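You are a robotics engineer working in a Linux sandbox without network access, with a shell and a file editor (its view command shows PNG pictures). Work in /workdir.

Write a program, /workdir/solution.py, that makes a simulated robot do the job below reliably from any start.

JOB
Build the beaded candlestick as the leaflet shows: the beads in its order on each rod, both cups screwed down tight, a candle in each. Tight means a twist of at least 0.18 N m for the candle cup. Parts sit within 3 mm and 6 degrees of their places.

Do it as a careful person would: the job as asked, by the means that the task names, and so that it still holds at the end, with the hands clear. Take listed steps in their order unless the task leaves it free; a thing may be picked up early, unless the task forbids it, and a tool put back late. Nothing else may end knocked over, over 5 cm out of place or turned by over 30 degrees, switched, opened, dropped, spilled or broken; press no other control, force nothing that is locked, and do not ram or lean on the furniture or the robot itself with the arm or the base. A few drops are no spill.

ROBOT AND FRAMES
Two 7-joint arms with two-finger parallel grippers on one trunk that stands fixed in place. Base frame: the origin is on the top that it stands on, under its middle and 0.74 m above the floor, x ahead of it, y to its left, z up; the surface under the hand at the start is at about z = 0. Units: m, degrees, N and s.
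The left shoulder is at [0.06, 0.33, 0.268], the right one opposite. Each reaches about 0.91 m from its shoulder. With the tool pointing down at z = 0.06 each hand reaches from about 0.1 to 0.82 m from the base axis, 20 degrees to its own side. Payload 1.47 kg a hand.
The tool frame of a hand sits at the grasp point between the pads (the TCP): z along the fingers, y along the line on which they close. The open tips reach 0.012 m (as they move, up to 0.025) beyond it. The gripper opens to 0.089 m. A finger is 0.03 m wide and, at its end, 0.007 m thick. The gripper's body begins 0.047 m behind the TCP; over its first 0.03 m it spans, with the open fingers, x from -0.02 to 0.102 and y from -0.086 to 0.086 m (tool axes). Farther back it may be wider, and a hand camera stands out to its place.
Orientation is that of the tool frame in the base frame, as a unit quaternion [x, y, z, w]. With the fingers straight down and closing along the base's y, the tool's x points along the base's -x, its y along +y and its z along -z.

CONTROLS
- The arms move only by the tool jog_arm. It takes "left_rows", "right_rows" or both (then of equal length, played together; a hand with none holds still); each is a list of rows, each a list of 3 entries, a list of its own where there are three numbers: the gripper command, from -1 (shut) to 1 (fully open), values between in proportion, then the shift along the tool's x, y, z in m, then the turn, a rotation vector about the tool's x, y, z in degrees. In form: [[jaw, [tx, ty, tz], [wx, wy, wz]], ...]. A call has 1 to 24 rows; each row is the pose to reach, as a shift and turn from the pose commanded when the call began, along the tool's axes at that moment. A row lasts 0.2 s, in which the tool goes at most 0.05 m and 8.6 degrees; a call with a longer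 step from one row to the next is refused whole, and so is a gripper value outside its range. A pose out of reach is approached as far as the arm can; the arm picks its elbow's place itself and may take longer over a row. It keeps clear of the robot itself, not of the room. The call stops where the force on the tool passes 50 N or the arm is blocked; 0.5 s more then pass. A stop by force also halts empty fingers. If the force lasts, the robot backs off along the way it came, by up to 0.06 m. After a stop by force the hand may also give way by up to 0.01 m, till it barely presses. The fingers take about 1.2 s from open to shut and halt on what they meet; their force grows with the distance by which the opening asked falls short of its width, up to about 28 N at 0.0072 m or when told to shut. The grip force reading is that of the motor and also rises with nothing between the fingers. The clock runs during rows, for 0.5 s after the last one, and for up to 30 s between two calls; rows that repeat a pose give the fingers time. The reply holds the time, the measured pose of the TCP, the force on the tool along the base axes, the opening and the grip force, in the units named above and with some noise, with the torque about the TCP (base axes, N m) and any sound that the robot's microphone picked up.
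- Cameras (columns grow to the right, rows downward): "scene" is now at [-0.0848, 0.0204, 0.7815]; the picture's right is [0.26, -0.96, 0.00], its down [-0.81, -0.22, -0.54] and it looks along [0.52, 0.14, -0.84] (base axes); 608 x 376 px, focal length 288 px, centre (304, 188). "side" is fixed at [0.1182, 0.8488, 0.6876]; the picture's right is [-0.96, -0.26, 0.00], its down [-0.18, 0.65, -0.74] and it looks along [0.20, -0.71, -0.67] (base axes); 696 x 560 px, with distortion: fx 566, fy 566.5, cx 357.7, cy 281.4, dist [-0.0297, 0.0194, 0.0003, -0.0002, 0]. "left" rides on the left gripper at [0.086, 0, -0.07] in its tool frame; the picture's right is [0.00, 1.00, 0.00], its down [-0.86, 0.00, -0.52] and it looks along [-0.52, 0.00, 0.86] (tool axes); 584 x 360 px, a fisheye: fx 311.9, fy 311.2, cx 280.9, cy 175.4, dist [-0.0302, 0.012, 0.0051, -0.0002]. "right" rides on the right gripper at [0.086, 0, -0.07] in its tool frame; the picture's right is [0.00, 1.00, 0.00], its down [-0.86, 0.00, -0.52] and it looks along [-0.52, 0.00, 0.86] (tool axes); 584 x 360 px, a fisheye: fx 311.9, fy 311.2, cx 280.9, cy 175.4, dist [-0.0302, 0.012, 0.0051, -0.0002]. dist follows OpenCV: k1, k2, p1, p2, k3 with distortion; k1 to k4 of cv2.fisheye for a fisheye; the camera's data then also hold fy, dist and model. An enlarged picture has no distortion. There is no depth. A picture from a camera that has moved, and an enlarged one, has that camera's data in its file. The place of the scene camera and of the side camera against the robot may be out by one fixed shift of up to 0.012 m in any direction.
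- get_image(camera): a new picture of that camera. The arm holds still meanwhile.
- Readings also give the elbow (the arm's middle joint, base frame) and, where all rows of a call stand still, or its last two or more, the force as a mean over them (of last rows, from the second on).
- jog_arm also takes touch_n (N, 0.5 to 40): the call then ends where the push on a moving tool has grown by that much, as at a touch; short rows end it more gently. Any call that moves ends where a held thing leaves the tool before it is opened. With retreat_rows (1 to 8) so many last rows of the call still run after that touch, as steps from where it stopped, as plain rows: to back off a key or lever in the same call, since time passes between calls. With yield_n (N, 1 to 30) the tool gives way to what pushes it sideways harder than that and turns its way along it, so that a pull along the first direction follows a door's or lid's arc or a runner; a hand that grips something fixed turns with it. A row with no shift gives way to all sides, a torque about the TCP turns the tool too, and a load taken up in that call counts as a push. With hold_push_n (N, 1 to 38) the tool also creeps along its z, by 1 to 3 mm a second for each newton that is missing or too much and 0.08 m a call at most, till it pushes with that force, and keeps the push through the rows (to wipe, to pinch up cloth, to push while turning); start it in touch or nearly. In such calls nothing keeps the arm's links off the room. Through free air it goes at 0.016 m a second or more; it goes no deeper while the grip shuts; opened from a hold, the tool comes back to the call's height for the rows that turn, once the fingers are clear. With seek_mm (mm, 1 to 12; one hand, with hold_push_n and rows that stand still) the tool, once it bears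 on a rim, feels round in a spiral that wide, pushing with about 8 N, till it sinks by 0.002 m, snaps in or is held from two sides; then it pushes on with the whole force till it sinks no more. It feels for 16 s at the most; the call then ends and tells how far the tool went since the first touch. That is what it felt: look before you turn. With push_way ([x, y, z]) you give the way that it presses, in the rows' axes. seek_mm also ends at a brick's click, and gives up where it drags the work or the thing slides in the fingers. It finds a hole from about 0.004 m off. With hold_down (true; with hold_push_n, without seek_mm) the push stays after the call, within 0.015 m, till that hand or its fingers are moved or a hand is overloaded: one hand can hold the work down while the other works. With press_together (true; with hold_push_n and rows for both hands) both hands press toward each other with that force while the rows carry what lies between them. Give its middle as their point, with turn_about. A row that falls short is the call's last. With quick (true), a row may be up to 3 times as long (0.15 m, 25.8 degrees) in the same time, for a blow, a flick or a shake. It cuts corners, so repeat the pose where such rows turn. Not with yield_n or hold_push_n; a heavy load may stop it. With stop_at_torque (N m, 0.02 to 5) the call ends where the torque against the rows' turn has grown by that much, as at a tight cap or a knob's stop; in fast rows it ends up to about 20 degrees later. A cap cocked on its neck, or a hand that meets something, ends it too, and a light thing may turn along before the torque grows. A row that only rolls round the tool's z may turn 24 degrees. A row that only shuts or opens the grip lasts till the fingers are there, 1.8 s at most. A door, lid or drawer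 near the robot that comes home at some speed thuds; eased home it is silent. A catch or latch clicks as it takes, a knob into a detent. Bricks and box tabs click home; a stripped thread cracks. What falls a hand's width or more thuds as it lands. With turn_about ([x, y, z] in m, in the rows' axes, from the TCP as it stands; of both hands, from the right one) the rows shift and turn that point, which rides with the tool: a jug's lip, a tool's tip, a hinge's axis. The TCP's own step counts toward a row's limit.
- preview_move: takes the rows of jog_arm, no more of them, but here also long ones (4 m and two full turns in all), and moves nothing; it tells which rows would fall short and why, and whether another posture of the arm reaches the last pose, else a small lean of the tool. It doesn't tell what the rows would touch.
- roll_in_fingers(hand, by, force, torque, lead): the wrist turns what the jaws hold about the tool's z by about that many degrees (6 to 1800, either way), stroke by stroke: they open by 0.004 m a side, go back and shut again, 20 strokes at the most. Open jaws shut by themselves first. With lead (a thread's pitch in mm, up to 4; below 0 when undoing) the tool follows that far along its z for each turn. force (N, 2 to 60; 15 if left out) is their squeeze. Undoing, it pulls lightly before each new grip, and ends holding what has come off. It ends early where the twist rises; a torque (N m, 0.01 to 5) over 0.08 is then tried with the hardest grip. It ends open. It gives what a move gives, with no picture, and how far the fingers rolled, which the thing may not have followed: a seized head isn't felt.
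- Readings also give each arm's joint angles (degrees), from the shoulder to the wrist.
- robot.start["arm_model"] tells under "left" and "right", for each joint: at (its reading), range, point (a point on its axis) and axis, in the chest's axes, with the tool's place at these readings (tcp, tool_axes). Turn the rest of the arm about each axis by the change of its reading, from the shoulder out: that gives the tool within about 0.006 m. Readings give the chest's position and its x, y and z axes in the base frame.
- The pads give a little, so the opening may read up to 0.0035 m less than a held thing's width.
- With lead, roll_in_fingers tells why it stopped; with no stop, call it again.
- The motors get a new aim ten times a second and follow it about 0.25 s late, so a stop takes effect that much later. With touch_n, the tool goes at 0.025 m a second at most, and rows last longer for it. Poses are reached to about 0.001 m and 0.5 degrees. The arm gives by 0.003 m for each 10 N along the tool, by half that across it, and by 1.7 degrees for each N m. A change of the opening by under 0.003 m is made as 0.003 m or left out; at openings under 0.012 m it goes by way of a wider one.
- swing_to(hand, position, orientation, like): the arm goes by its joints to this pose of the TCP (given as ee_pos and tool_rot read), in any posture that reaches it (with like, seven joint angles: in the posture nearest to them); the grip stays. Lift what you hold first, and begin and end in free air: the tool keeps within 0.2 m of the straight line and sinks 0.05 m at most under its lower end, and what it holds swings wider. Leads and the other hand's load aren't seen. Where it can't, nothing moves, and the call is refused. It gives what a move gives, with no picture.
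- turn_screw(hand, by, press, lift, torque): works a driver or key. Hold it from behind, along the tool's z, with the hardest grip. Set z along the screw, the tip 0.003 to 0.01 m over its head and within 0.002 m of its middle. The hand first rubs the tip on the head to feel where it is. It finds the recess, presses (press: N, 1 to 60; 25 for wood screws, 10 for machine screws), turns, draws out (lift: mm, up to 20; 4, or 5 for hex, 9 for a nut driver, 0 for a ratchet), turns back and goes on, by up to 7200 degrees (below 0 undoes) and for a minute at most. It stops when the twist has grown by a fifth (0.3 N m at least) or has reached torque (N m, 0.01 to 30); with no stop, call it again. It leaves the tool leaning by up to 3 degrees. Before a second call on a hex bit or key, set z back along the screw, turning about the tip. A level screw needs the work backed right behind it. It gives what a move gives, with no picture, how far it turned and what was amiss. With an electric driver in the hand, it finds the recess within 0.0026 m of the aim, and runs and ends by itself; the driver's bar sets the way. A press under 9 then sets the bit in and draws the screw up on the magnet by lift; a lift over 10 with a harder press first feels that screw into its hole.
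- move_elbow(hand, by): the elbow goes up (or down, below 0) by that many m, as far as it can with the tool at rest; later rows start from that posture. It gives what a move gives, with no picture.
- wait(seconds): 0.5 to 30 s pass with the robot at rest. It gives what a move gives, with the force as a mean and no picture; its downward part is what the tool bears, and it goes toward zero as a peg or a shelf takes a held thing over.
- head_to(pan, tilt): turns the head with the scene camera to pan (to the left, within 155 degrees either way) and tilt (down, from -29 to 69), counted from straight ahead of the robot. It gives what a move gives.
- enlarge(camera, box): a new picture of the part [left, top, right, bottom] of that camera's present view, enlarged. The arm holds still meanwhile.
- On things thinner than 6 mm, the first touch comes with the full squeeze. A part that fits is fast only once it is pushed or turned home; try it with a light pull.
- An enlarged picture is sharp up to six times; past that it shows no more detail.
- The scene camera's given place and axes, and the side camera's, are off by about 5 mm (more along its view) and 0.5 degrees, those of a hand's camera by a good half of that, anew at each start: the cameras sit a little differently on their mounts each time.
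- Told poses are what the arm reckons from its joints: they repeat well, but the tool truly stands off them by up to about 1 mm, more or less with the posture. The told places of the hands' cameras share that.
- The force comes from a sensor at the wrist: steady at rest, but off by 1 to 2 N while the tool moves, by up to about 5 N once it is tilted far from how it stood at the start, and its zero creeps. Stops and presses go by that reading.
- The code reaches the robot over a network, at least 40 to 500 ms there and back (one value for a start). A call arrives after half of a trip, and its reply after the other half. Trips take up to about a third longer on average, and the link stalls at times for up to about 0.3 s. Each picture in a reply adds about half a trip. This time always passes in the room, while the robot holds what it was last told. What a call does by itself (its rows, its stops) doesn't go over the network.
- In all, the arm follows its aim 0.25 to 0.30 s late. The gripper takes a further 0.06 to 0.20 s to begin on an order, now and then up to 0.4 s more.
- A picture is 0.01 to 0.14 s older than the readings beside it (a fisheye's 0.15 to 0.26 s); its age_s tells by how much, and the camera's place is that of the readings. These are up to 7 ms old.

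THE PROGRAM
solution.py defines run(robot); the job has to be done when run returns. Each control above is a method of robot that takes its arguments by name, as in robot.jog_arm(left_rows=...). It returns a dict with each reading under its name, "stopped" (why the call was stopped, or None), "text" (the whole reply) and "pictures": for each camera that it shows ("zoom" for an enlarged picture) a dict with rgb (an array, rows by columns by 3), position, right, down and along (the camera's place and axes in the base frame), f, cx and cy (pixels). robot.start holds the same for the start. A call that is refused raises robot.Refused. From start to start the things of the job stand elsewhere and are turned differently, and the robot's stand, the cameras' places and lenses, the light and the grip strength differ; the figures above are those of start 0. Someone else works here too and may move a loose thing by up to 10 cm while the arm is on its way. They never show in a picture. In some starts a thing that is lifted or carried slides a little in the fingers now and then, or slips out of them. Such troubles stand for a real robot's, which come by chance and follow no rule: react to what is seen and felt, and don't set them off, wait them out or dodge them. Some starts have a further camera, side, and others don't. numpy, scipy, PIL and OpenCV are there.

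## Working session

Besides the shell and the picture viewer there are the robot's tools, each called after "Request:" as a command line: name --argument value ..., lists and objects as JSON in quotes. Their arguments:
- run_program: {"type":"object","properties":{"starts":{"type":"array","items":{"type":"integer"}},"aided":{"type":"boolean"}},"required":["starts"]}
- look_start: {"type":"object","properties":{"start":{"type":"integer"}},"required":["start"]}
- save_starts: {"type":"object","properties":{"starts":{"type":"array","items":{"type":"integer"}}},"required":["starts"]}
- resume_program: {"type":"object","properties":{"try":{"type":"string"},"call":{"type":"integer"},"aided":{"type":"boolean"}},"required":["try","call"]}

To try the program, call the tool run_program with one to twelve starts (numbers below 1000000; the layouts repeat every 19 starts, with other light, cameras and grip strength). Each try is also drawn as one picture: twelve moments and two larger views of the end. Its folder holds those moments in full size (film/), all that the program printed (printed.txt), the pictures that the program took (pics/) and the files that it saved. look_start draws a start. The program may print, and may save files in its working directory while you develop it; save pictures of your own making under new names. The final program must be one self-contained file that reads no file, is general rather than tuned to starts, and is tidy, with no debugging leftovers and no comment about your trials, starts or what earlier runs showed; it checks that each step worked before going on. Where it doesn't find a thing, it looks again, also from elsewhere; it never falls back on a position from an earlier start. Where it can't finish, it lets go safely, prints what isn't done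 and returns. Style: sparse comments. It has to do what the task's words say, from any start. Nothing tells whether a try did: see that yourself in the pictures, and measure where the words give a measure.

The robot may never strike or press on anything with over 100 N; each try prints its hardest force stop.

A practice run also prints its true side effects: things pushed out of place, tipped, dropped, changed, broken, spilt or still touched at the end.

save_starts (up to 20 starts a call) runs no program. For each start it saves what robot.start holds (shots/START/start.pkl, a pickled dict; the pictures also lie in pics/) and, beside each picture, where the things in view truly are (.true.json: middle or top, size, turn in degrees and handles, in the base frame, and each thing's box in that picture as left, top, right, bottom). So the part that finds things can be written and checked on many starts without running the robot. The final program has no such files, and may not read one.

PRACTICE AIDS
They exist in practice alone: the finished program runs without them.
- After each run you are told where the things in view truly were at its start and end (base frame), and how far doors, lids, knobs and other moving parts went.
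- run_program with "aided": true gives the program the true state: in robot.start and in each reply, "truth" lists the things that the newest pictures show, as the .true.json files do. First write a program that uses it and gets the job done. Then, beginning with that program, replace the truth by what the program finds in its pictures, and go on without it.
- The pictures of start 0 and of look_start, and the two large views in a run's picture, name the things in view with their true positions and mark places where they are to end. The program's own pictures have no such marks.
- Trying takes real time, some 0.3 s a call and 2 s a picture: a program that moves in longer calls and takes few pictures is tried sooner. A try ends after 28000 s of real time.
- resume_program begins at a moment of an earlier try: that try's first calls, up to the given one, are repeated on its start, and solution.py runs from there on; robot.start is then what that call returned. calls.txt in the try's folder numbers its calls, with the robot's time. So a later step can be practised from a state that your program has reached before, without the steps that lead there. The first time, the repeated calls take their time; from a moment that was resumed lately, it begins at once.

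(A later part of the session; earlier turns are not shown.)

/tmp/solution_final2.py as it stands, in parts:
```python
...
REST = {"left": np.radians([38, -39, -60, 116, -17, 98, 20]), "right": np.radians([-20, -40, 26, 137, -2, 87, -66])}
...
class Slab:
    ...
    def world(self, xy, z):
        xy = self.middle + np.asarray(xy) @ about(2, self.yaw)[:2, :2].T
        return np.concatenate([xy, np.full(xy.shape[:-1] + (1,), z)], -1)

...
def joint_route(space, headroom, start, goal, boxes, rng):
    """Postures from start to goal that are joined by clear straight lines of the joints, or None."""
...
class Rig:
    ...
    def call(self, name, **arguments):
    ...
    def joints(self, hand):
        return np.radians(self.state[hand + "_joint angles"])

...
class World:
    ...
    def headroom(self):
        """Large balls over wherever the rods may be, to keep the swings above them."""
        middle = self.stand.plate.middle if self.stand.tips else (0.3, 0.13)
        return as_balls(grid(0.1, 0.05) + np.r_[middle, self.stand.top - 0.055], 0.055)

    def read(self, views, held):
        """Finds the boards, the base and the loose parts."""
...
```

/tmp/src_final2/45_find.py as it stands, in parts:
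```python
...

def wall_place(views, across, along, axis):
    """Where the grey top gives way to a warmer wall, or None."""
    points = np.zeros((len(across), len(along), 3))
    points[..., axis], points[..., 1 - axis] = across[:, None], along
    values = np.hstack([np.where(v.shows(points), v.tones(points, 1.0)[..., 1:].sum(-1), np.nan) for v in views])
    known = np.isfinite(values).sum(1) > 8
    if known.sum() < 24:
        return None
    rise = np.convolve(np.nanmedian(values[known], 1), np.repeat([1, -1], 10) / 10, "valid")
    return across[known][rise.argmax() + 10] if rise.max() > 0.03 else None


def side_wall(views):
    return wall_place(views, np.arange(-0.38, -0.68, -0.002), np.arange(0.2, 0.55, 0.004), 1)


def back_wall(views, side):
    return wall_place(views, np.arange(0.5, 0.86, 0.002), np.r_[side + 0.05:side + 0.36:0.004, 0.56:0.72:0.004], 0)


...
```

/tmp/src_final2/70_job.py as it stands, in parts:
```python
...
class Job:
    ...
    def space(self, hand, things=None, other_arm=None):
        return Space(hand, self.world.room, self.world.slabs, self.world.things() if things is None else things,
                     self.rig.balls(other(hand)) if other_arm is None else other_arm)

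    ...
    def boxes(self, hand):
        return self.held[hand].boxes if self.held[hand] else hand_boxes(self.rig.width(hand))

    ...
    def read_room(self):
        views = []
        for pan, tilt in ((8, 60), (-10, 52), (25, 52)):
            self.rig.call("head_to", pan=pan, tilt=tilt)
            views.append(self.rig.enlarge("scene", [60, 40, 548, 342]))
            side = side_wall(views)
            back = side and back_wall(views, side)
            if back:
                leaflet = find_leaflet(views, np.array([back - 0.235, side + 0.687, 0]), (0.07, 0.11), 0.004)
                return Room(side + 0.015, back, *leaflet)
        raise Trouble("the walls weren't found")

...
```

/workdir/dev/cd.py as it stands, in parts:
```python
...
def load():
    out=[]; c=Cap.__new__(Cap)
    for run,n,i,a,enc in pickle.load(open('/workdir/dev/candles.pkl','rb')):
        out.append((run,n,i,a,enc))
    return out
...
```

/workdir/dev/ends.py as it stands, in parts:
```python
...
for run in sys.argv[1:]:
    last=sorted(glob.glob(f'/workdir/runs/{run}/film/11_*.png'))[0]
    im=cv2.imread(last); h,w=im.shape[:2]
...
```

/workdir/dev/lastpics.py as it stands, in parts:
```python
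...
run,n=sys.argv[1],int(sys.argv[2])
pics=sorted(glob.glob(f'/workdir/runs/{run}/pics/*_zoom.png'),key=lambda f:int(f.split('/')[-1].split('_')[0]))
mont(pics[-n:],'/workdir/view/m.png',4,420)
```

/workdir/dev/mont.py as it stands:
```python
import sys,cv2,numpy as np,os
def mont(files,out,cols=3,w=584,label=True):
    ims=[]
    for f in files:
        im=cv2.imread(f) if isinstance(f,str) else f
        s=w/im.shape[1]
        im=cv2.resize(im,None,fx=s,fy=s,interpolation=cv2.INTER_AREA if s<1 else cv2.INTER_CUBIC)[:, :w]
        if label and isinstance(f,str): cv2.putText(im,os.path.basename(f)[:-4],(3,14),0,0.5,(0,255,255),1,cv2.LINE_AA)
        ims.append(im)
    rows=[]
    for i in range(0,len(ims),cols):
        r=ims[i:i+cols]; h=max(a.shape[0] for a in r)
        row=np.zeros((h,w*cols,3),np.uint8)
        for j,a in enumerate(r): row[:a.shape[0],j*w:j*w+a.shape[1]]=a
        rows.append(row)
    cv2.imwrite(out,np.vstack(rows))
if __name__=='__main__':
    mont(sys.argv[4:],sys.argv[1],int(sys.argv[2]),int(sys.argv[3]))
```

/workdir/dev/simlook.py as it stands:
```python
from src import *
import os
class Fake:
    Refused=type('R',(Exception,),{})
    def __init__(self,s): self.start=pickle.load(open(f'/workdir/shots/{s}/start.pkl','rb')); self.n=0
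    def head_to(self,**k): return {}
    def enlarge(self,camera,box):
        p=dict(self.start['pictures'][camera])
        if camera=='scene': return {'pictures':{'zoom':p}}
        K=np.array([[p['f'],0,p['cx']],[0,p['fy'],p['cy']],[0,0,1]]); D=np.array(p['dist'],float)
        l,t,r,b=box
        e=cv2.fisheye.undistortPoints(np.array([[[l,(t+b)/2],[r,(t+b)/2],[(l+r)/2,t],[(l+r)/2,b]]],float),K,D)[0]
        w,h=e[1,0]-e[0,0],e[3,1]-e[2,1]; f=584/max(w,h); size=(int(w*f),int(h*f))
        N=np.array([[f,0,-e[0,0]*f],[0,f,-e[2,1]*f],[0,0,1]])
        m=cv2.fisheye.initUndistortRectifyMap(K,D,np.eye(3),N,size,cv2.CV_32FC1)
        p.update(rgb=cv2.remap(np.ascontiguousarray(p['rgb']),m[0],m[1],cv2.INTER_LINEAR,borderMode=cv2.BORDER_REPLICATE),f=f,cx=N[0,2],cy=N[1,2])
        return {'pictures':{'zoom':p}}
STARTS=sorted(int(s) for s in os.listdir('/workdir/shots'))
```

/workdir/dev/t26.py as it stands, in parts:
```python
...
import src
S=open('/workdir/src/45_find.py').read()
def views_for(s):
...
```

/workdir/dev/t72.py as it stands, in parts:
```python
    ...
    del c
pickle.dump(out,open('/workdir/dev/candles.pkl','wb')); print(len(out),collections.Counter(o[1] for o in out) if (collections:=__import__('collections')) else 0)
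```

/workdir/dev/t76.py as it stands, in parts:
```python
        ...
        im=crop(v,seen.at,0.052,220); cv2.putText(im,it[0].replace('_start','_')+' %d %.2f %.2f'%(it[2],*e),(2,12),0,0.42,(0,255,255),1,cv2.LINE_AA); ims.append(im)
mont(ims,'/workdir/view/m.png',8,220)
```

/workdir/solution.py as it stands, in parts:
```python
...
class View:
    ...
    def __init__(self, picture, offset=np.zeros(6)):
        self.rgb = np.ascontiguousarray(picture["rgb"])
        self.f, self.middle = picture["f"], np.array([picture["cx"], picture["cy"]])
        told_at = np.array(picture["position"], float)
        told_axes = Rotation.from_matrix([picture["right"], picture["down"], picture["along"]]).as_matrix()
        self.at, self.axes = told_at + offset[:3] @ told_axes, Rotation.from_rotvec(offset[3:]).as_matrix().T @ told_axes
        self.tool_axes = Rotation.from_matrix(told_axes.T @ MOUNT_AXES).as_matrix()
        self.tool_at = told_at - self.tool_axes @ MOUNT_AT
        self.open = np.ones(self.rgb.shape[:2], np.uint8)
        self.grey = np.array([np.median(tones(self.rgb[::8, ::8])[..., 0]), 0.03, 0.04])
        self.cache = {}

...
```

```bash
cd /workdir; export OMP_NUM_THREADS=1 OPENBLAS_NUM_THREADS=1; cat dev/ed.py; python3 - <<'E'
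def sub(path,a,b):
    s=open(path).read(); assert s.count(a)==1,(path,a,s.count(a)); open(path,'w').write(s.replace(a,b))
sub('src/45_find.py','''def wall_place(views, across, along, axis):
    """Where the grey top gives way to a warmer wall, or None."""''','''def wall_place(views, across, along, axis, least):
    """Where the grey top, in plain sight, gives way to something warmer by at least so much; or None."""''')
sub('src/45_find.py','''    known = np.isfinite(values).sum(1) > 8
    if known.sum() < 24:
        return None
    rise = np.convolve(np.nanmedian(values[known], 1), np.repeat([1, -1], 10) / 10, "valid")
    return across[known][rise.argmax() + 10] if rise.max() > 0.03 else None
''','''    warmth = [np.nanmedian(row) if np.isfinite(row).sum() > 8 else np.nan for row in values]
    rise = np.nan_to_num(np.convolve(warmth, np.repeat([1, -1], 10) / 10, "valid"))
    return across[rise.argmax() + 10] if rise.max() > least else None
''')
sub('src/45_find.py','np.arange(0.2, 0.55, 0.004), 1)','np.arange(0.2, 0.55, 0.004), 1, 0.15)')
sub('src/45_find.py','0.56:0.72:0.004], 0)','0.56:0.72:0.004], 0, 0.035)')
sub('src/70_job.py','''        views = []
        for pan, tilt in ((8, 60), (-10, 52), (25, 52)):
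            self.rig.call("head_to", pan=pan, tilt=tilt)
            views.append(self.rig.enlarge("scene", [60, 40, 548, 342]))
            side = side_wall(views)
            back = side and back_wall(views, side)
''','''        """Finds the walls and the leaflet; the right hand's camera sees the corner that its arm may hide from the head."""
        views, corner = [], [self.rig.enlarge("right", [20, 0, 380, 250])]
        for pan, tilt in ((8, 60), (-10, 52), (25, 52)):
            self.rig.call("head_to", pan=pan, tilt=tilt)
            views.append(self.rig.enlarge("scene", [60, 40, 548, 342]))
            side = side_wall(corner) or side_wall(views)
            back = side and (back_wall(views, side) or back_wall(corner, side))
''')
E
cd dev; cat > t80.py <<'E'
from simlook import *
import json
res=[]
for s in STARTS[int(sys.argv[1])::2]:
    t0=time.time(); job=Job(Fake(s)); room=job.read_room(); job.world=World(room); rig=job.rig
    out=[]
    for hand in ('right','left'):
        r=None
        for k in range(2):
            r=joint_route(job.space(hand),job.world.headroom(),rig.joints(hand),REST[hand],job.boxes(hand),rig.rng)
            if r: break
        out.append((k,len(r) if r else None))
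        if r: rig.state=dict(rig.state); rig.state[hand+'_joint angles']=np.degrees(REST[hand]).tolist()
    print('%2d %4d side %.3f back %.3f leaf %.3f %.3f %.0f'%(s%19,s,room.side_wall,room.back_wall,*room.leaflet[:2],np.degrees(room.leaflet_yaw)),out,'%.0fs'%(time.time()-t0),flush=True)
E
(python3 t80.py 0 > /tmp/a0.txt 2>&1 &  python3 t80.py 1 > /tmp/a1.txt 2>&1; wait); python3 - <<'E'
import re,collections,numpy as np
L=open('/tmp/a0.txt').read().splitlines()+open('/tmp/a1.txt').read().splitlines(); print(len(L))
G=collections.defaultdict(list)
for l in L:
    w=l.split()
    try: G[int(w[0])].append((l,np.array([float(w[i]) for i in (3,5,7,8,9)])))
    except Exception: print(l)
for g in sorted(G):
    A=np.array([a for _,a in G[g]]); print(g,np.median(A,0),np.abs(A-np.median(A,0)).max(0).round(3))
for l in L:
    if '[(0, 2), (0, 2)]' not in l: print(l)
E
```

```text
def sub(f,a,b):
    f='/workdir/'+f; s=open(f).read(); assert s.count(a)==1,(f,a,s.count(a)); open(f,'w').write(s.replace(a,b))
def between(f,a,b,new):
    """replace from the start of a up to the start of b (None = end)"""
    f='/workdir/'+f; s=open(f).read(); assert s.count(a)==1,(f,a,s.count(a)); i=s.index(a); j=len(s) if b is None else s.index(b,i+1); open(f,'w').write(s[:i]+new+s[j:])
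100
0 [-0.513  0.744  0.523  0.171  0.   ] [0.006 0.02  0.016 0.016 1.   ]
1 [-0.463  0.652  0.443  0.175  0.   ] [0.004 0.012 0.012 0.016 1.   ]
2 [-0.469  0.656  0.427  0.174  1.5  ] [0.002 0.022 0.014 0.015 0.5  ]
3 [-0.519  0.71   0.475  0.119  0.   ] [0.004 0.014 0.008 0.014 1.   ]
4 [-0.519  0.654  0.437  0.149 -1.   ] [0.004 0.04  0.036 0.01  1.   ]
5 [-0.519  0.605  0.389  0.105  0.5  ] [0.006 0.021 0.016 0.004 0.5  ]
6 [-0.465  0.645  0.42   0.166  0.   ] [0.004 0.019 0.015 0.017 1.   ]
7 [-0.469  0.604  0.385  0.17   0.   ] [0.006 0.012 0.01  0.007 1.   ]
8 [-0.466  0.748  0.525  0.227 -2.5  ] [0.005 0.01  0.008 0.008 1.5  ]
9 [-0.519  0.652  0.431  0.111  2.   ] [0.01  0.02  0.024 0.012 1.   ]
10 [-0.517  0.602  0.375  0.187  0.   ] [0.004 0.006 0.008 0.006 1.   ]
11 [-0.515  0.7    0.483  0.115  3.   ] [0.006 0.032 0.024 0.012 1.   ]
12 [-0.463  0.698  0.475  0.177  4.   ] [0.008 0.02  0.016 0.016 1.   ]
13 [-0.465  0.646  0.429  0.149  1.   ] [0.004 0.008 0.008 0.018 1.   ]
14 [-0.469  0.65   0.425  0.127 -2.   ] [0.006 0.018 0.014 0.018 2.   ]
15 [-0.465  0.65   0.437  0.187  3.   ] [0.006 0.006 0.008 0.006 2.   ]
16 [-0.463  0.588  0.367  0.147 -1.   ] [0.006 0.006 0.004 0.02  0.   ]
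17 [-0.467  0.692  0.467  0.121  0.   ] [0.006 0.012 0.01  0.01  1.   ]
18 [-0.517  0.654  0.435  0.097  2.   ] [0.006 0.018 0.012 0.012 1.   ]
 0    0 side -0.511 back 0.736 leaf 0.515 0.171 0 [(0, 2), (0, 3)] 1s
 2    2 side -0.469 back 0.650 leaf 0.421 0.189 1 [(0, 3), (0, 4)] 1s
 4    4 side -0.517 back 0.694 leaf 0.473 0.145 -1 [(0, 2), (0, 4)] 1s
 6    6 side -0.467 back 0.650 leaf 0.421 0.167 0 [(0, 2), (0, 4)] 1s
 8    8 side -0.465 back 0.742 leaf 0.525 0.221 -3 [(0, 3), (0, 3)] 1s
10   10 side -0.517 back 0.608 leaf 0.379 0.189 0 [(0, 2), (0, 3)] 1s
12   12 side -0.465 back 0.678 leaf 0.465 0.161 3 [(0, 3), (0, 4)] 1s
14   14 side -0.469 back 0.644 leaf 0.423 0.129 -3 [(0, 3), (0, 4)] 1s
16   16 side -0.459 back 0.588 leaf 0.367 0.167 -1 [(0, 3), (0, 4)] 1s
18   18 side -0.513 back 0.672 leaf 0.447 0.105 3 [(0, 2), (0, 4)] 1s
 5 2000 side -0.513 back 0.620 leaf 0.399 0.101 1 [(0, 3), (0, 3)] 1s
 7 2002 side -0.471 back 0.594 leaf 0.377 0.171 0 [(0, 3), (0, 3)] 1s
 9 2004 side -0.517 back 0.646 leaf 0.425 0.109 2 [(0, 2), (0, 4)] 1s
11 2006 side -0.515 back 0.700 leaf 0.483 0.115 3 [(0, 2), (0, 3)] 1s
13 2008 side -0.469 back 0.648 leaf 0.435 0.149 1 [(0, 2), (0, 3)] 1s
15 2010 side -0.465 back 0.646 leaf 0.433 0.181 3 [(0, 3), (0, 4)] 1s
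17 2012 side -0.463 back 0.698 leaf 0.477 0.131 1 [(0, 2), (0, 3)] 1s
 0 2014 side -0.519 back 0.746 leaf 0.525 0.187 0 [(0, 2), (0, 3)] 1s
 2 2016 side -0.469 back 0.678 leaf 0.441 0.173 2 [(0, 2), (0, 4)] 1s
 4 2018 side -0.521 back 0.658 leaf 0.445 0.157 -1 [(0, 3), (0, 3)] 1s
 6 2020 side -0.465 back 0.644 leaf 0.419 0.177 0 [(0, 3), (0, 4)] 1s
 8 2022 side -0.471 back 0.738 leaf 0.517 0.223 -4 [(0, 3), (0, 3)] 1s
10 2024 side -0.517 back 0.608 leaf 0.375 0.185 0 [(0, 3), (0, 3)] 1s
12 2026 side -0.463 back 0.712 leaf 0.491 0.179 4 [(0, 2), (0, 3)] 1s
14 2028 side -0.467 back 0.648 leaf 0.419 0.131 -2 [(0, 2), (0, 4)] 1s
16 2030 side -0.469 back 0.588 leaf 0.363 0.145 -1 [(0, 3), (0, 3)] 1s
18 2032 side -0.515 back 0.654 leaf 0.433 0.099 3 [(0, 3), (0, 4)] 1s
 1 2034 side -0.463 back 0.652 leaf 0.443 0.175 -1 [(0, 3), (0, 4)] 1s
 3 2036 side -0.517 back 0.696 leaf 0.467 0.105 0 [(0, 2), (0, 3)] 1s
 5 2038 side -0.519 back 0.610 leaf 0.393 0.103 0 [(0, 3), (0, 4)] 1s
 7 2040 side -0.471 back 0.612 leaf 0.391 0.167 1 [(0, 3), (0, 3)] 1s
 9 2042 side -0.519 back 0.664 leaf 0.435 0.107 2 [(0, 3), (0, 4)] 1s
11 2044 side -0.515 back 0.732 leaf 0.507 0.119 2 [(0, 2), (0, 3)] 1s
13 2046 side -0.467 back 0.654 leaf 0.437 0.131 0 [(0, 3), (0, 3)] 1s
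15 2048 side -0.465 back 0.654 leaf 0.437 0.193 3 [(0, 2), (0, 3)] 1s
17 2050 side -0.465 back 0.692 leaf 0.463 0.121 0 [(0, 2), (0, 3)] 1s
 0 2052 side -0.509 back 0.746 leaf 0.529 0.169 1 [(0, 2), (0, 3)] 1s
 2 2054 side -0.471 back 0.644 leaf 0.419 0.171 2 [(0, 3), (0, 4)] 1s
 4 2056 side -0.515 back 0.642 leaf 0.425 0.159 0 [(0, 2), (0, 4)] 1s
 6 2058 side -0.461 back 0.640 leaf 0.415 0.149 -1 [(0, 3), (0, 4)] 1s
 8 2060 side -0.467 back 0.750 leaf 0.525 0.227 -2 [(0, 3), (0, 2)] 1s
10 2062 side -0.519 back 0.600 leaf 0.367 0.187 0 [(0, 3), (0, 3)] 1s
12 2064 side -0.471 back 0.696 leaf 0.475 0.187 4 [(0, 3), (0, 3)] 1s
14 2066 side -0.471 back 0.650 leaf 0.425 0.127 -2 [(0, 2), (0, 3)] 1s
16 2068 side -0.463 back 0.588 leaf 0.363 0.147 -1 [(0, 3), (0, 4)] 1s
18 2070 side -0.523 back 0.668 leaf 0.447 0.091 2 [(0, 2), (0, 3)] 1s
 1 2072 side -0.461 back 0.664 leaf 0.451 0.173 0 [(0, 3), (0, 3)] 1s
 3 2074 side -0.515 back 0.700 leaf 0.471 0.119 0 [(0, 2), (0, 4)] 1s
 5 2076 side -0.519 back 0.600 leaf 0.383 0.107 1 [(0, 3), (0, 3)] 1s
 7 2078 side -0.465 back 0.598 leaf 0.381 0.177 0 [(0, 3), (0, 3)] 1s
 1    1 side -0.463 back 0.648 leaf 0.431 0.167 1 [(0, 2), (0, 3)] 1s
 3    3 side -0.519 back 0.710 leaf 0.477 0.119 0 [(0, 2), (0, 3)] 1s
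 5    5 side -0.519 back 0.594 leaf 0.385 0.107 0 [(0, 3), (0, 4)] 1s
 7    7 side -0.469 back 0.616 leaf 0.395 0.165 1 [(0, 3), (0, 4)] 1s
 9    9 side -0.519 back 0.662 leaf 0.437 0.123 3 [(0, 3), (0, 3)] 1s
11   11 side -0.521 back 0.692 leaf 0.475 0.113 3 [(0, 3), (0, 4)] 1s
13   13 side -0.465 back 0.638 leaf 0.421 0.149 0 [(0, 3), (0, 3)] 1s
15   15 side -0.463 back 0.650 leaf 0.437 0.187 4 [(0, 3), (0, 2)] 1s
17   17 side -0.471 back 0.680 leaf 0.459 0.119 0 [(0, 3), (0, 3)] 1s
 2  116 side -0.467 back 0.656 leaf 0.427 0.175 1 [(0, 2), (0, 3)] 1s
 6 2001 side -0.465 back 0.638 leaf 0.413 0.161 -1 [(0, 3), (0, 4)] 1s
 8 2003 side -0.465 back 0.754 leaf 0.533 0.233 -3 [(0, 3), (0, 3)] 1s
10 2005 side -0.513 back 0.602 leaf 0.369 0.181 0 [(0, 3), (0, 3)] 1s
12 2007 side -0.463 back 0.706 leaf 0.485 0.171 3 [(0, 2), (0, 5)] 1s
14 2009 side -0.469 back 0.650 leaf 0.425 0.109 0 [(0, 3), (0, 4)] 1s
16 2011 side -0.463 back 0.590 leaf 0.369 0.139 -1 [(0, 3), (0, 2)] 1s
18 2013 side -0.517 back 0.648 leaf 0.435 0.085 2 [(0, 3), (0, 4)] 1s
 1 2015 side -0.463 back 0.660 leaf 0.447 0.191 -1 [(0, 3), (0, 4)] 1s
 3 2017 side -0.521 back 0.712 leaf 0.479 0.121 1 [(0, 3), (0, 2)] 1s
 5 2019 side -0.519 back 0.598 leaf 0.377 0.103 1 [(0, 3), (0, 4)] 1s
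 7 2021 side -0.469 back 0.602 leaf 0.385 0.169 0 [(0, 3), (0, 2)] 1s
 9 2023 side -0.519 back 0.652 leaf 0.431 0.111 2 [(0, 3), (0, 3)] 1s
11 2025 side -0.521 back 0.702 leaf 0.485 0.109 3 [(0, 2), (0, 4)] 1s
13 2027 side -0.463 back 0.646 leaf 0.429 0.155 1 [(0, 3), (0, 4)] 1s
15 2029 side -0.461 back 0.646 leaf 0.429 0.185 5 [(0, 2), (0, 4)] 1s
17 2031 side -0.467 back 0.700 leaf 0.475 0.131 -1 [(0, 2), (0, 3)] 1s
 0 2033 side -0.513 back 0.744 leaf 0.523 0.169 0 [(0, 2), (0, 3)] 1s
 2 2035 side -0.467 back 0.656 leaf 0.427 0.167 1 [(0, 2), (0, 3)] 1s
 4 2037 side -0.519 back 0.654 leaf 0.437 0.143 -1 [(0, 2), (0, 4)] 1s
 6 2039 side -0.465 back 0.646 leaf 0.421 0.169 0 [(0, 3), (0, 3)] 1s
 8 2041 side -0.463 back 0.746 leaf 0.525 0.235 -2 [(0, 2), (0, 3)] 1s
10 2043 side -0.517 back 0.600 leaf 0.375 0.189 -1 [(0, 3), (0, 3)] 1s
12 2045 side -0.461 back 0.698 leaf 0.473 0.177 4 [(0, 2), (0, 3)] 1s
14 2047 side -0.463 back 0.668 leaf 0.439 0.115 -2 [(0, 2), (0, 3)] 1s
16 2049 side -0.463 back 0.594 leaf 0.369 0.155 -1 [(0, 3), (0, 4)] 1s
18 2051 side -0.517 back 0.636 leaf 0.423 0.097 2 [(0, 2), (0, 3)] 1s
 1 2053 side -0.467 back 0.648 leaf 0.439 0.191 0 [(0, 2), (0, 4)] 1s
 3 2055 side -0.523 back 0.712 leaf 0.475 0.127 0 [(0, 2), (0, 3)] 1s
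 5 2057 side -0.513 back 0.626 leaf 0.405 0.109 0 [(0, 2), (0, 3)] 1s
 7 2059 side -0.463 back 0.606 leaf 0.385 0.171 0 [(0, 3), (0, 2)] 1s
 9 2061 side -0.509 back 0.632 leaf 0.407 0.121 3 [(0, 2), (0, 4)] 1s
11 2063 side -0.515 back 0.698 leaf 0.477 0.127 3 [(0, 3), (0, 4)] 1s
13 2065 side -0.463 back 0.646 leaf 0.425 0.139 1 [(0, 2), (0, 3)] 1s
15 2067 side -0.471 back 0.656 leaf 0.439 0.191 3 [(0, 3), (0, 2)] 1s
17 2069 side -0.473 back 0.688 leaf 0.467 0.117 0 [(0, 2), (0, 3)] 1s
 0 2071 side -0.515 back 0.724 leaf 0.507 0.171 0 [(0, 3), (0, 3)] 1s
 2 2073 side -0.471 back 0.656 leaf 0.427 0.187 2 [(0, 2), (0, 3)] 1s
 4 2075 side -0.521 back 0.650 leaf 0.433 0.149 0 [(0, 3), (0, 3)] 1s
 6 2077 side -0.469 back 0.664 leaf 0.435 0.165 0 [(0, 3), (0, 3)] 1s
 8 2079 side -0.467 back 0.752 leaf 0.523 0.227 -2 [(0, 3), (0, 3)] 1s
```

```bash
cd /workdir; export OMP_NUM_THREADS=1 OPENBLAS_NUM_THREADS=1; cat > dev/tops.py <<'E'
"""tops.py batch start:sx,sy,tx,ty ... (mm): the end scene, and the last close pictures of the short and the tall candle."""
import sys,glob,cv2,json,numpy as np; sys.path.insert(0,'/workdir/dev')
from mont import mont
ims=[]
for a in sys.argv[2:]:
    s,xy=a.split(':'); xy=np.array(xy.split(','),float)/1000; run=f'/workdir/runs/{sys.argv[1]}_start{s}'
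    im=cv2.imread(sorted(glob.glob(run+'/film/11_*.png'))[0]); h,w=im.shape[:2]
    im=cv2.resize(im[int(.2*h):int(.8*h),int(.32*w):int(.68*w)],(300,300),interpolation=cv2.INTER_AREA); cv2.putText(im,s,(3,16),0,0.6,(0,255,255),2,cv2.LINE_AA); ims.append(im)
    pics=sorted(glob.glob(run+'/pics/*_zoom.png'),key=lambda f:-int(f.split('/')[-1].split('_')[0]))
    for P in (np.r_[xy[:2],0.18],np.r_[xy[2:],0.216]):
        for f in pics:
            j=json.load(open(f[:-4]+'.json')); c=np.array([j['right'],j['down'],j['along']])@(P-j['position'])
            u=np.array([j['cx'],j['cy']])+j['f']*c[:2]/max(c[2],1e-3); im=cv2.imread(f); h,w=im.shape[:2]
            if 0<c[2]<0.3 and abs(u[0]/w-.5)<.2 and abs(u[1]/h-.5)<.25: break
        im=cv2.resize(im,(300,300),interpolation=cv2.INTER_AREA); cv2.putText(im,f.split('/')[-1][:4],(3,14),0,0.5,(0,255,255),1); ims.append(im)
mont(ims,'/workdir/view/m.png',9,200)
E
python3 dev/tops.py 039 109:197,207,244,120 110:340,168,243,188 111:233,149,134,148 112:330,202,387,120 113:186,176,275,131 114:397,77,299,97 115:196,199,246,113 117:309,183,391,126; python3 dev/final.py; grep -n "note\|truth\|open(" solution.py; cp solution.py /tmp/solution_final3.py; rm -rf /tmp/src_final3; cp -r src /tmp/src_final3
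```

```text
undefined set()
2405 lines; longest 130
```

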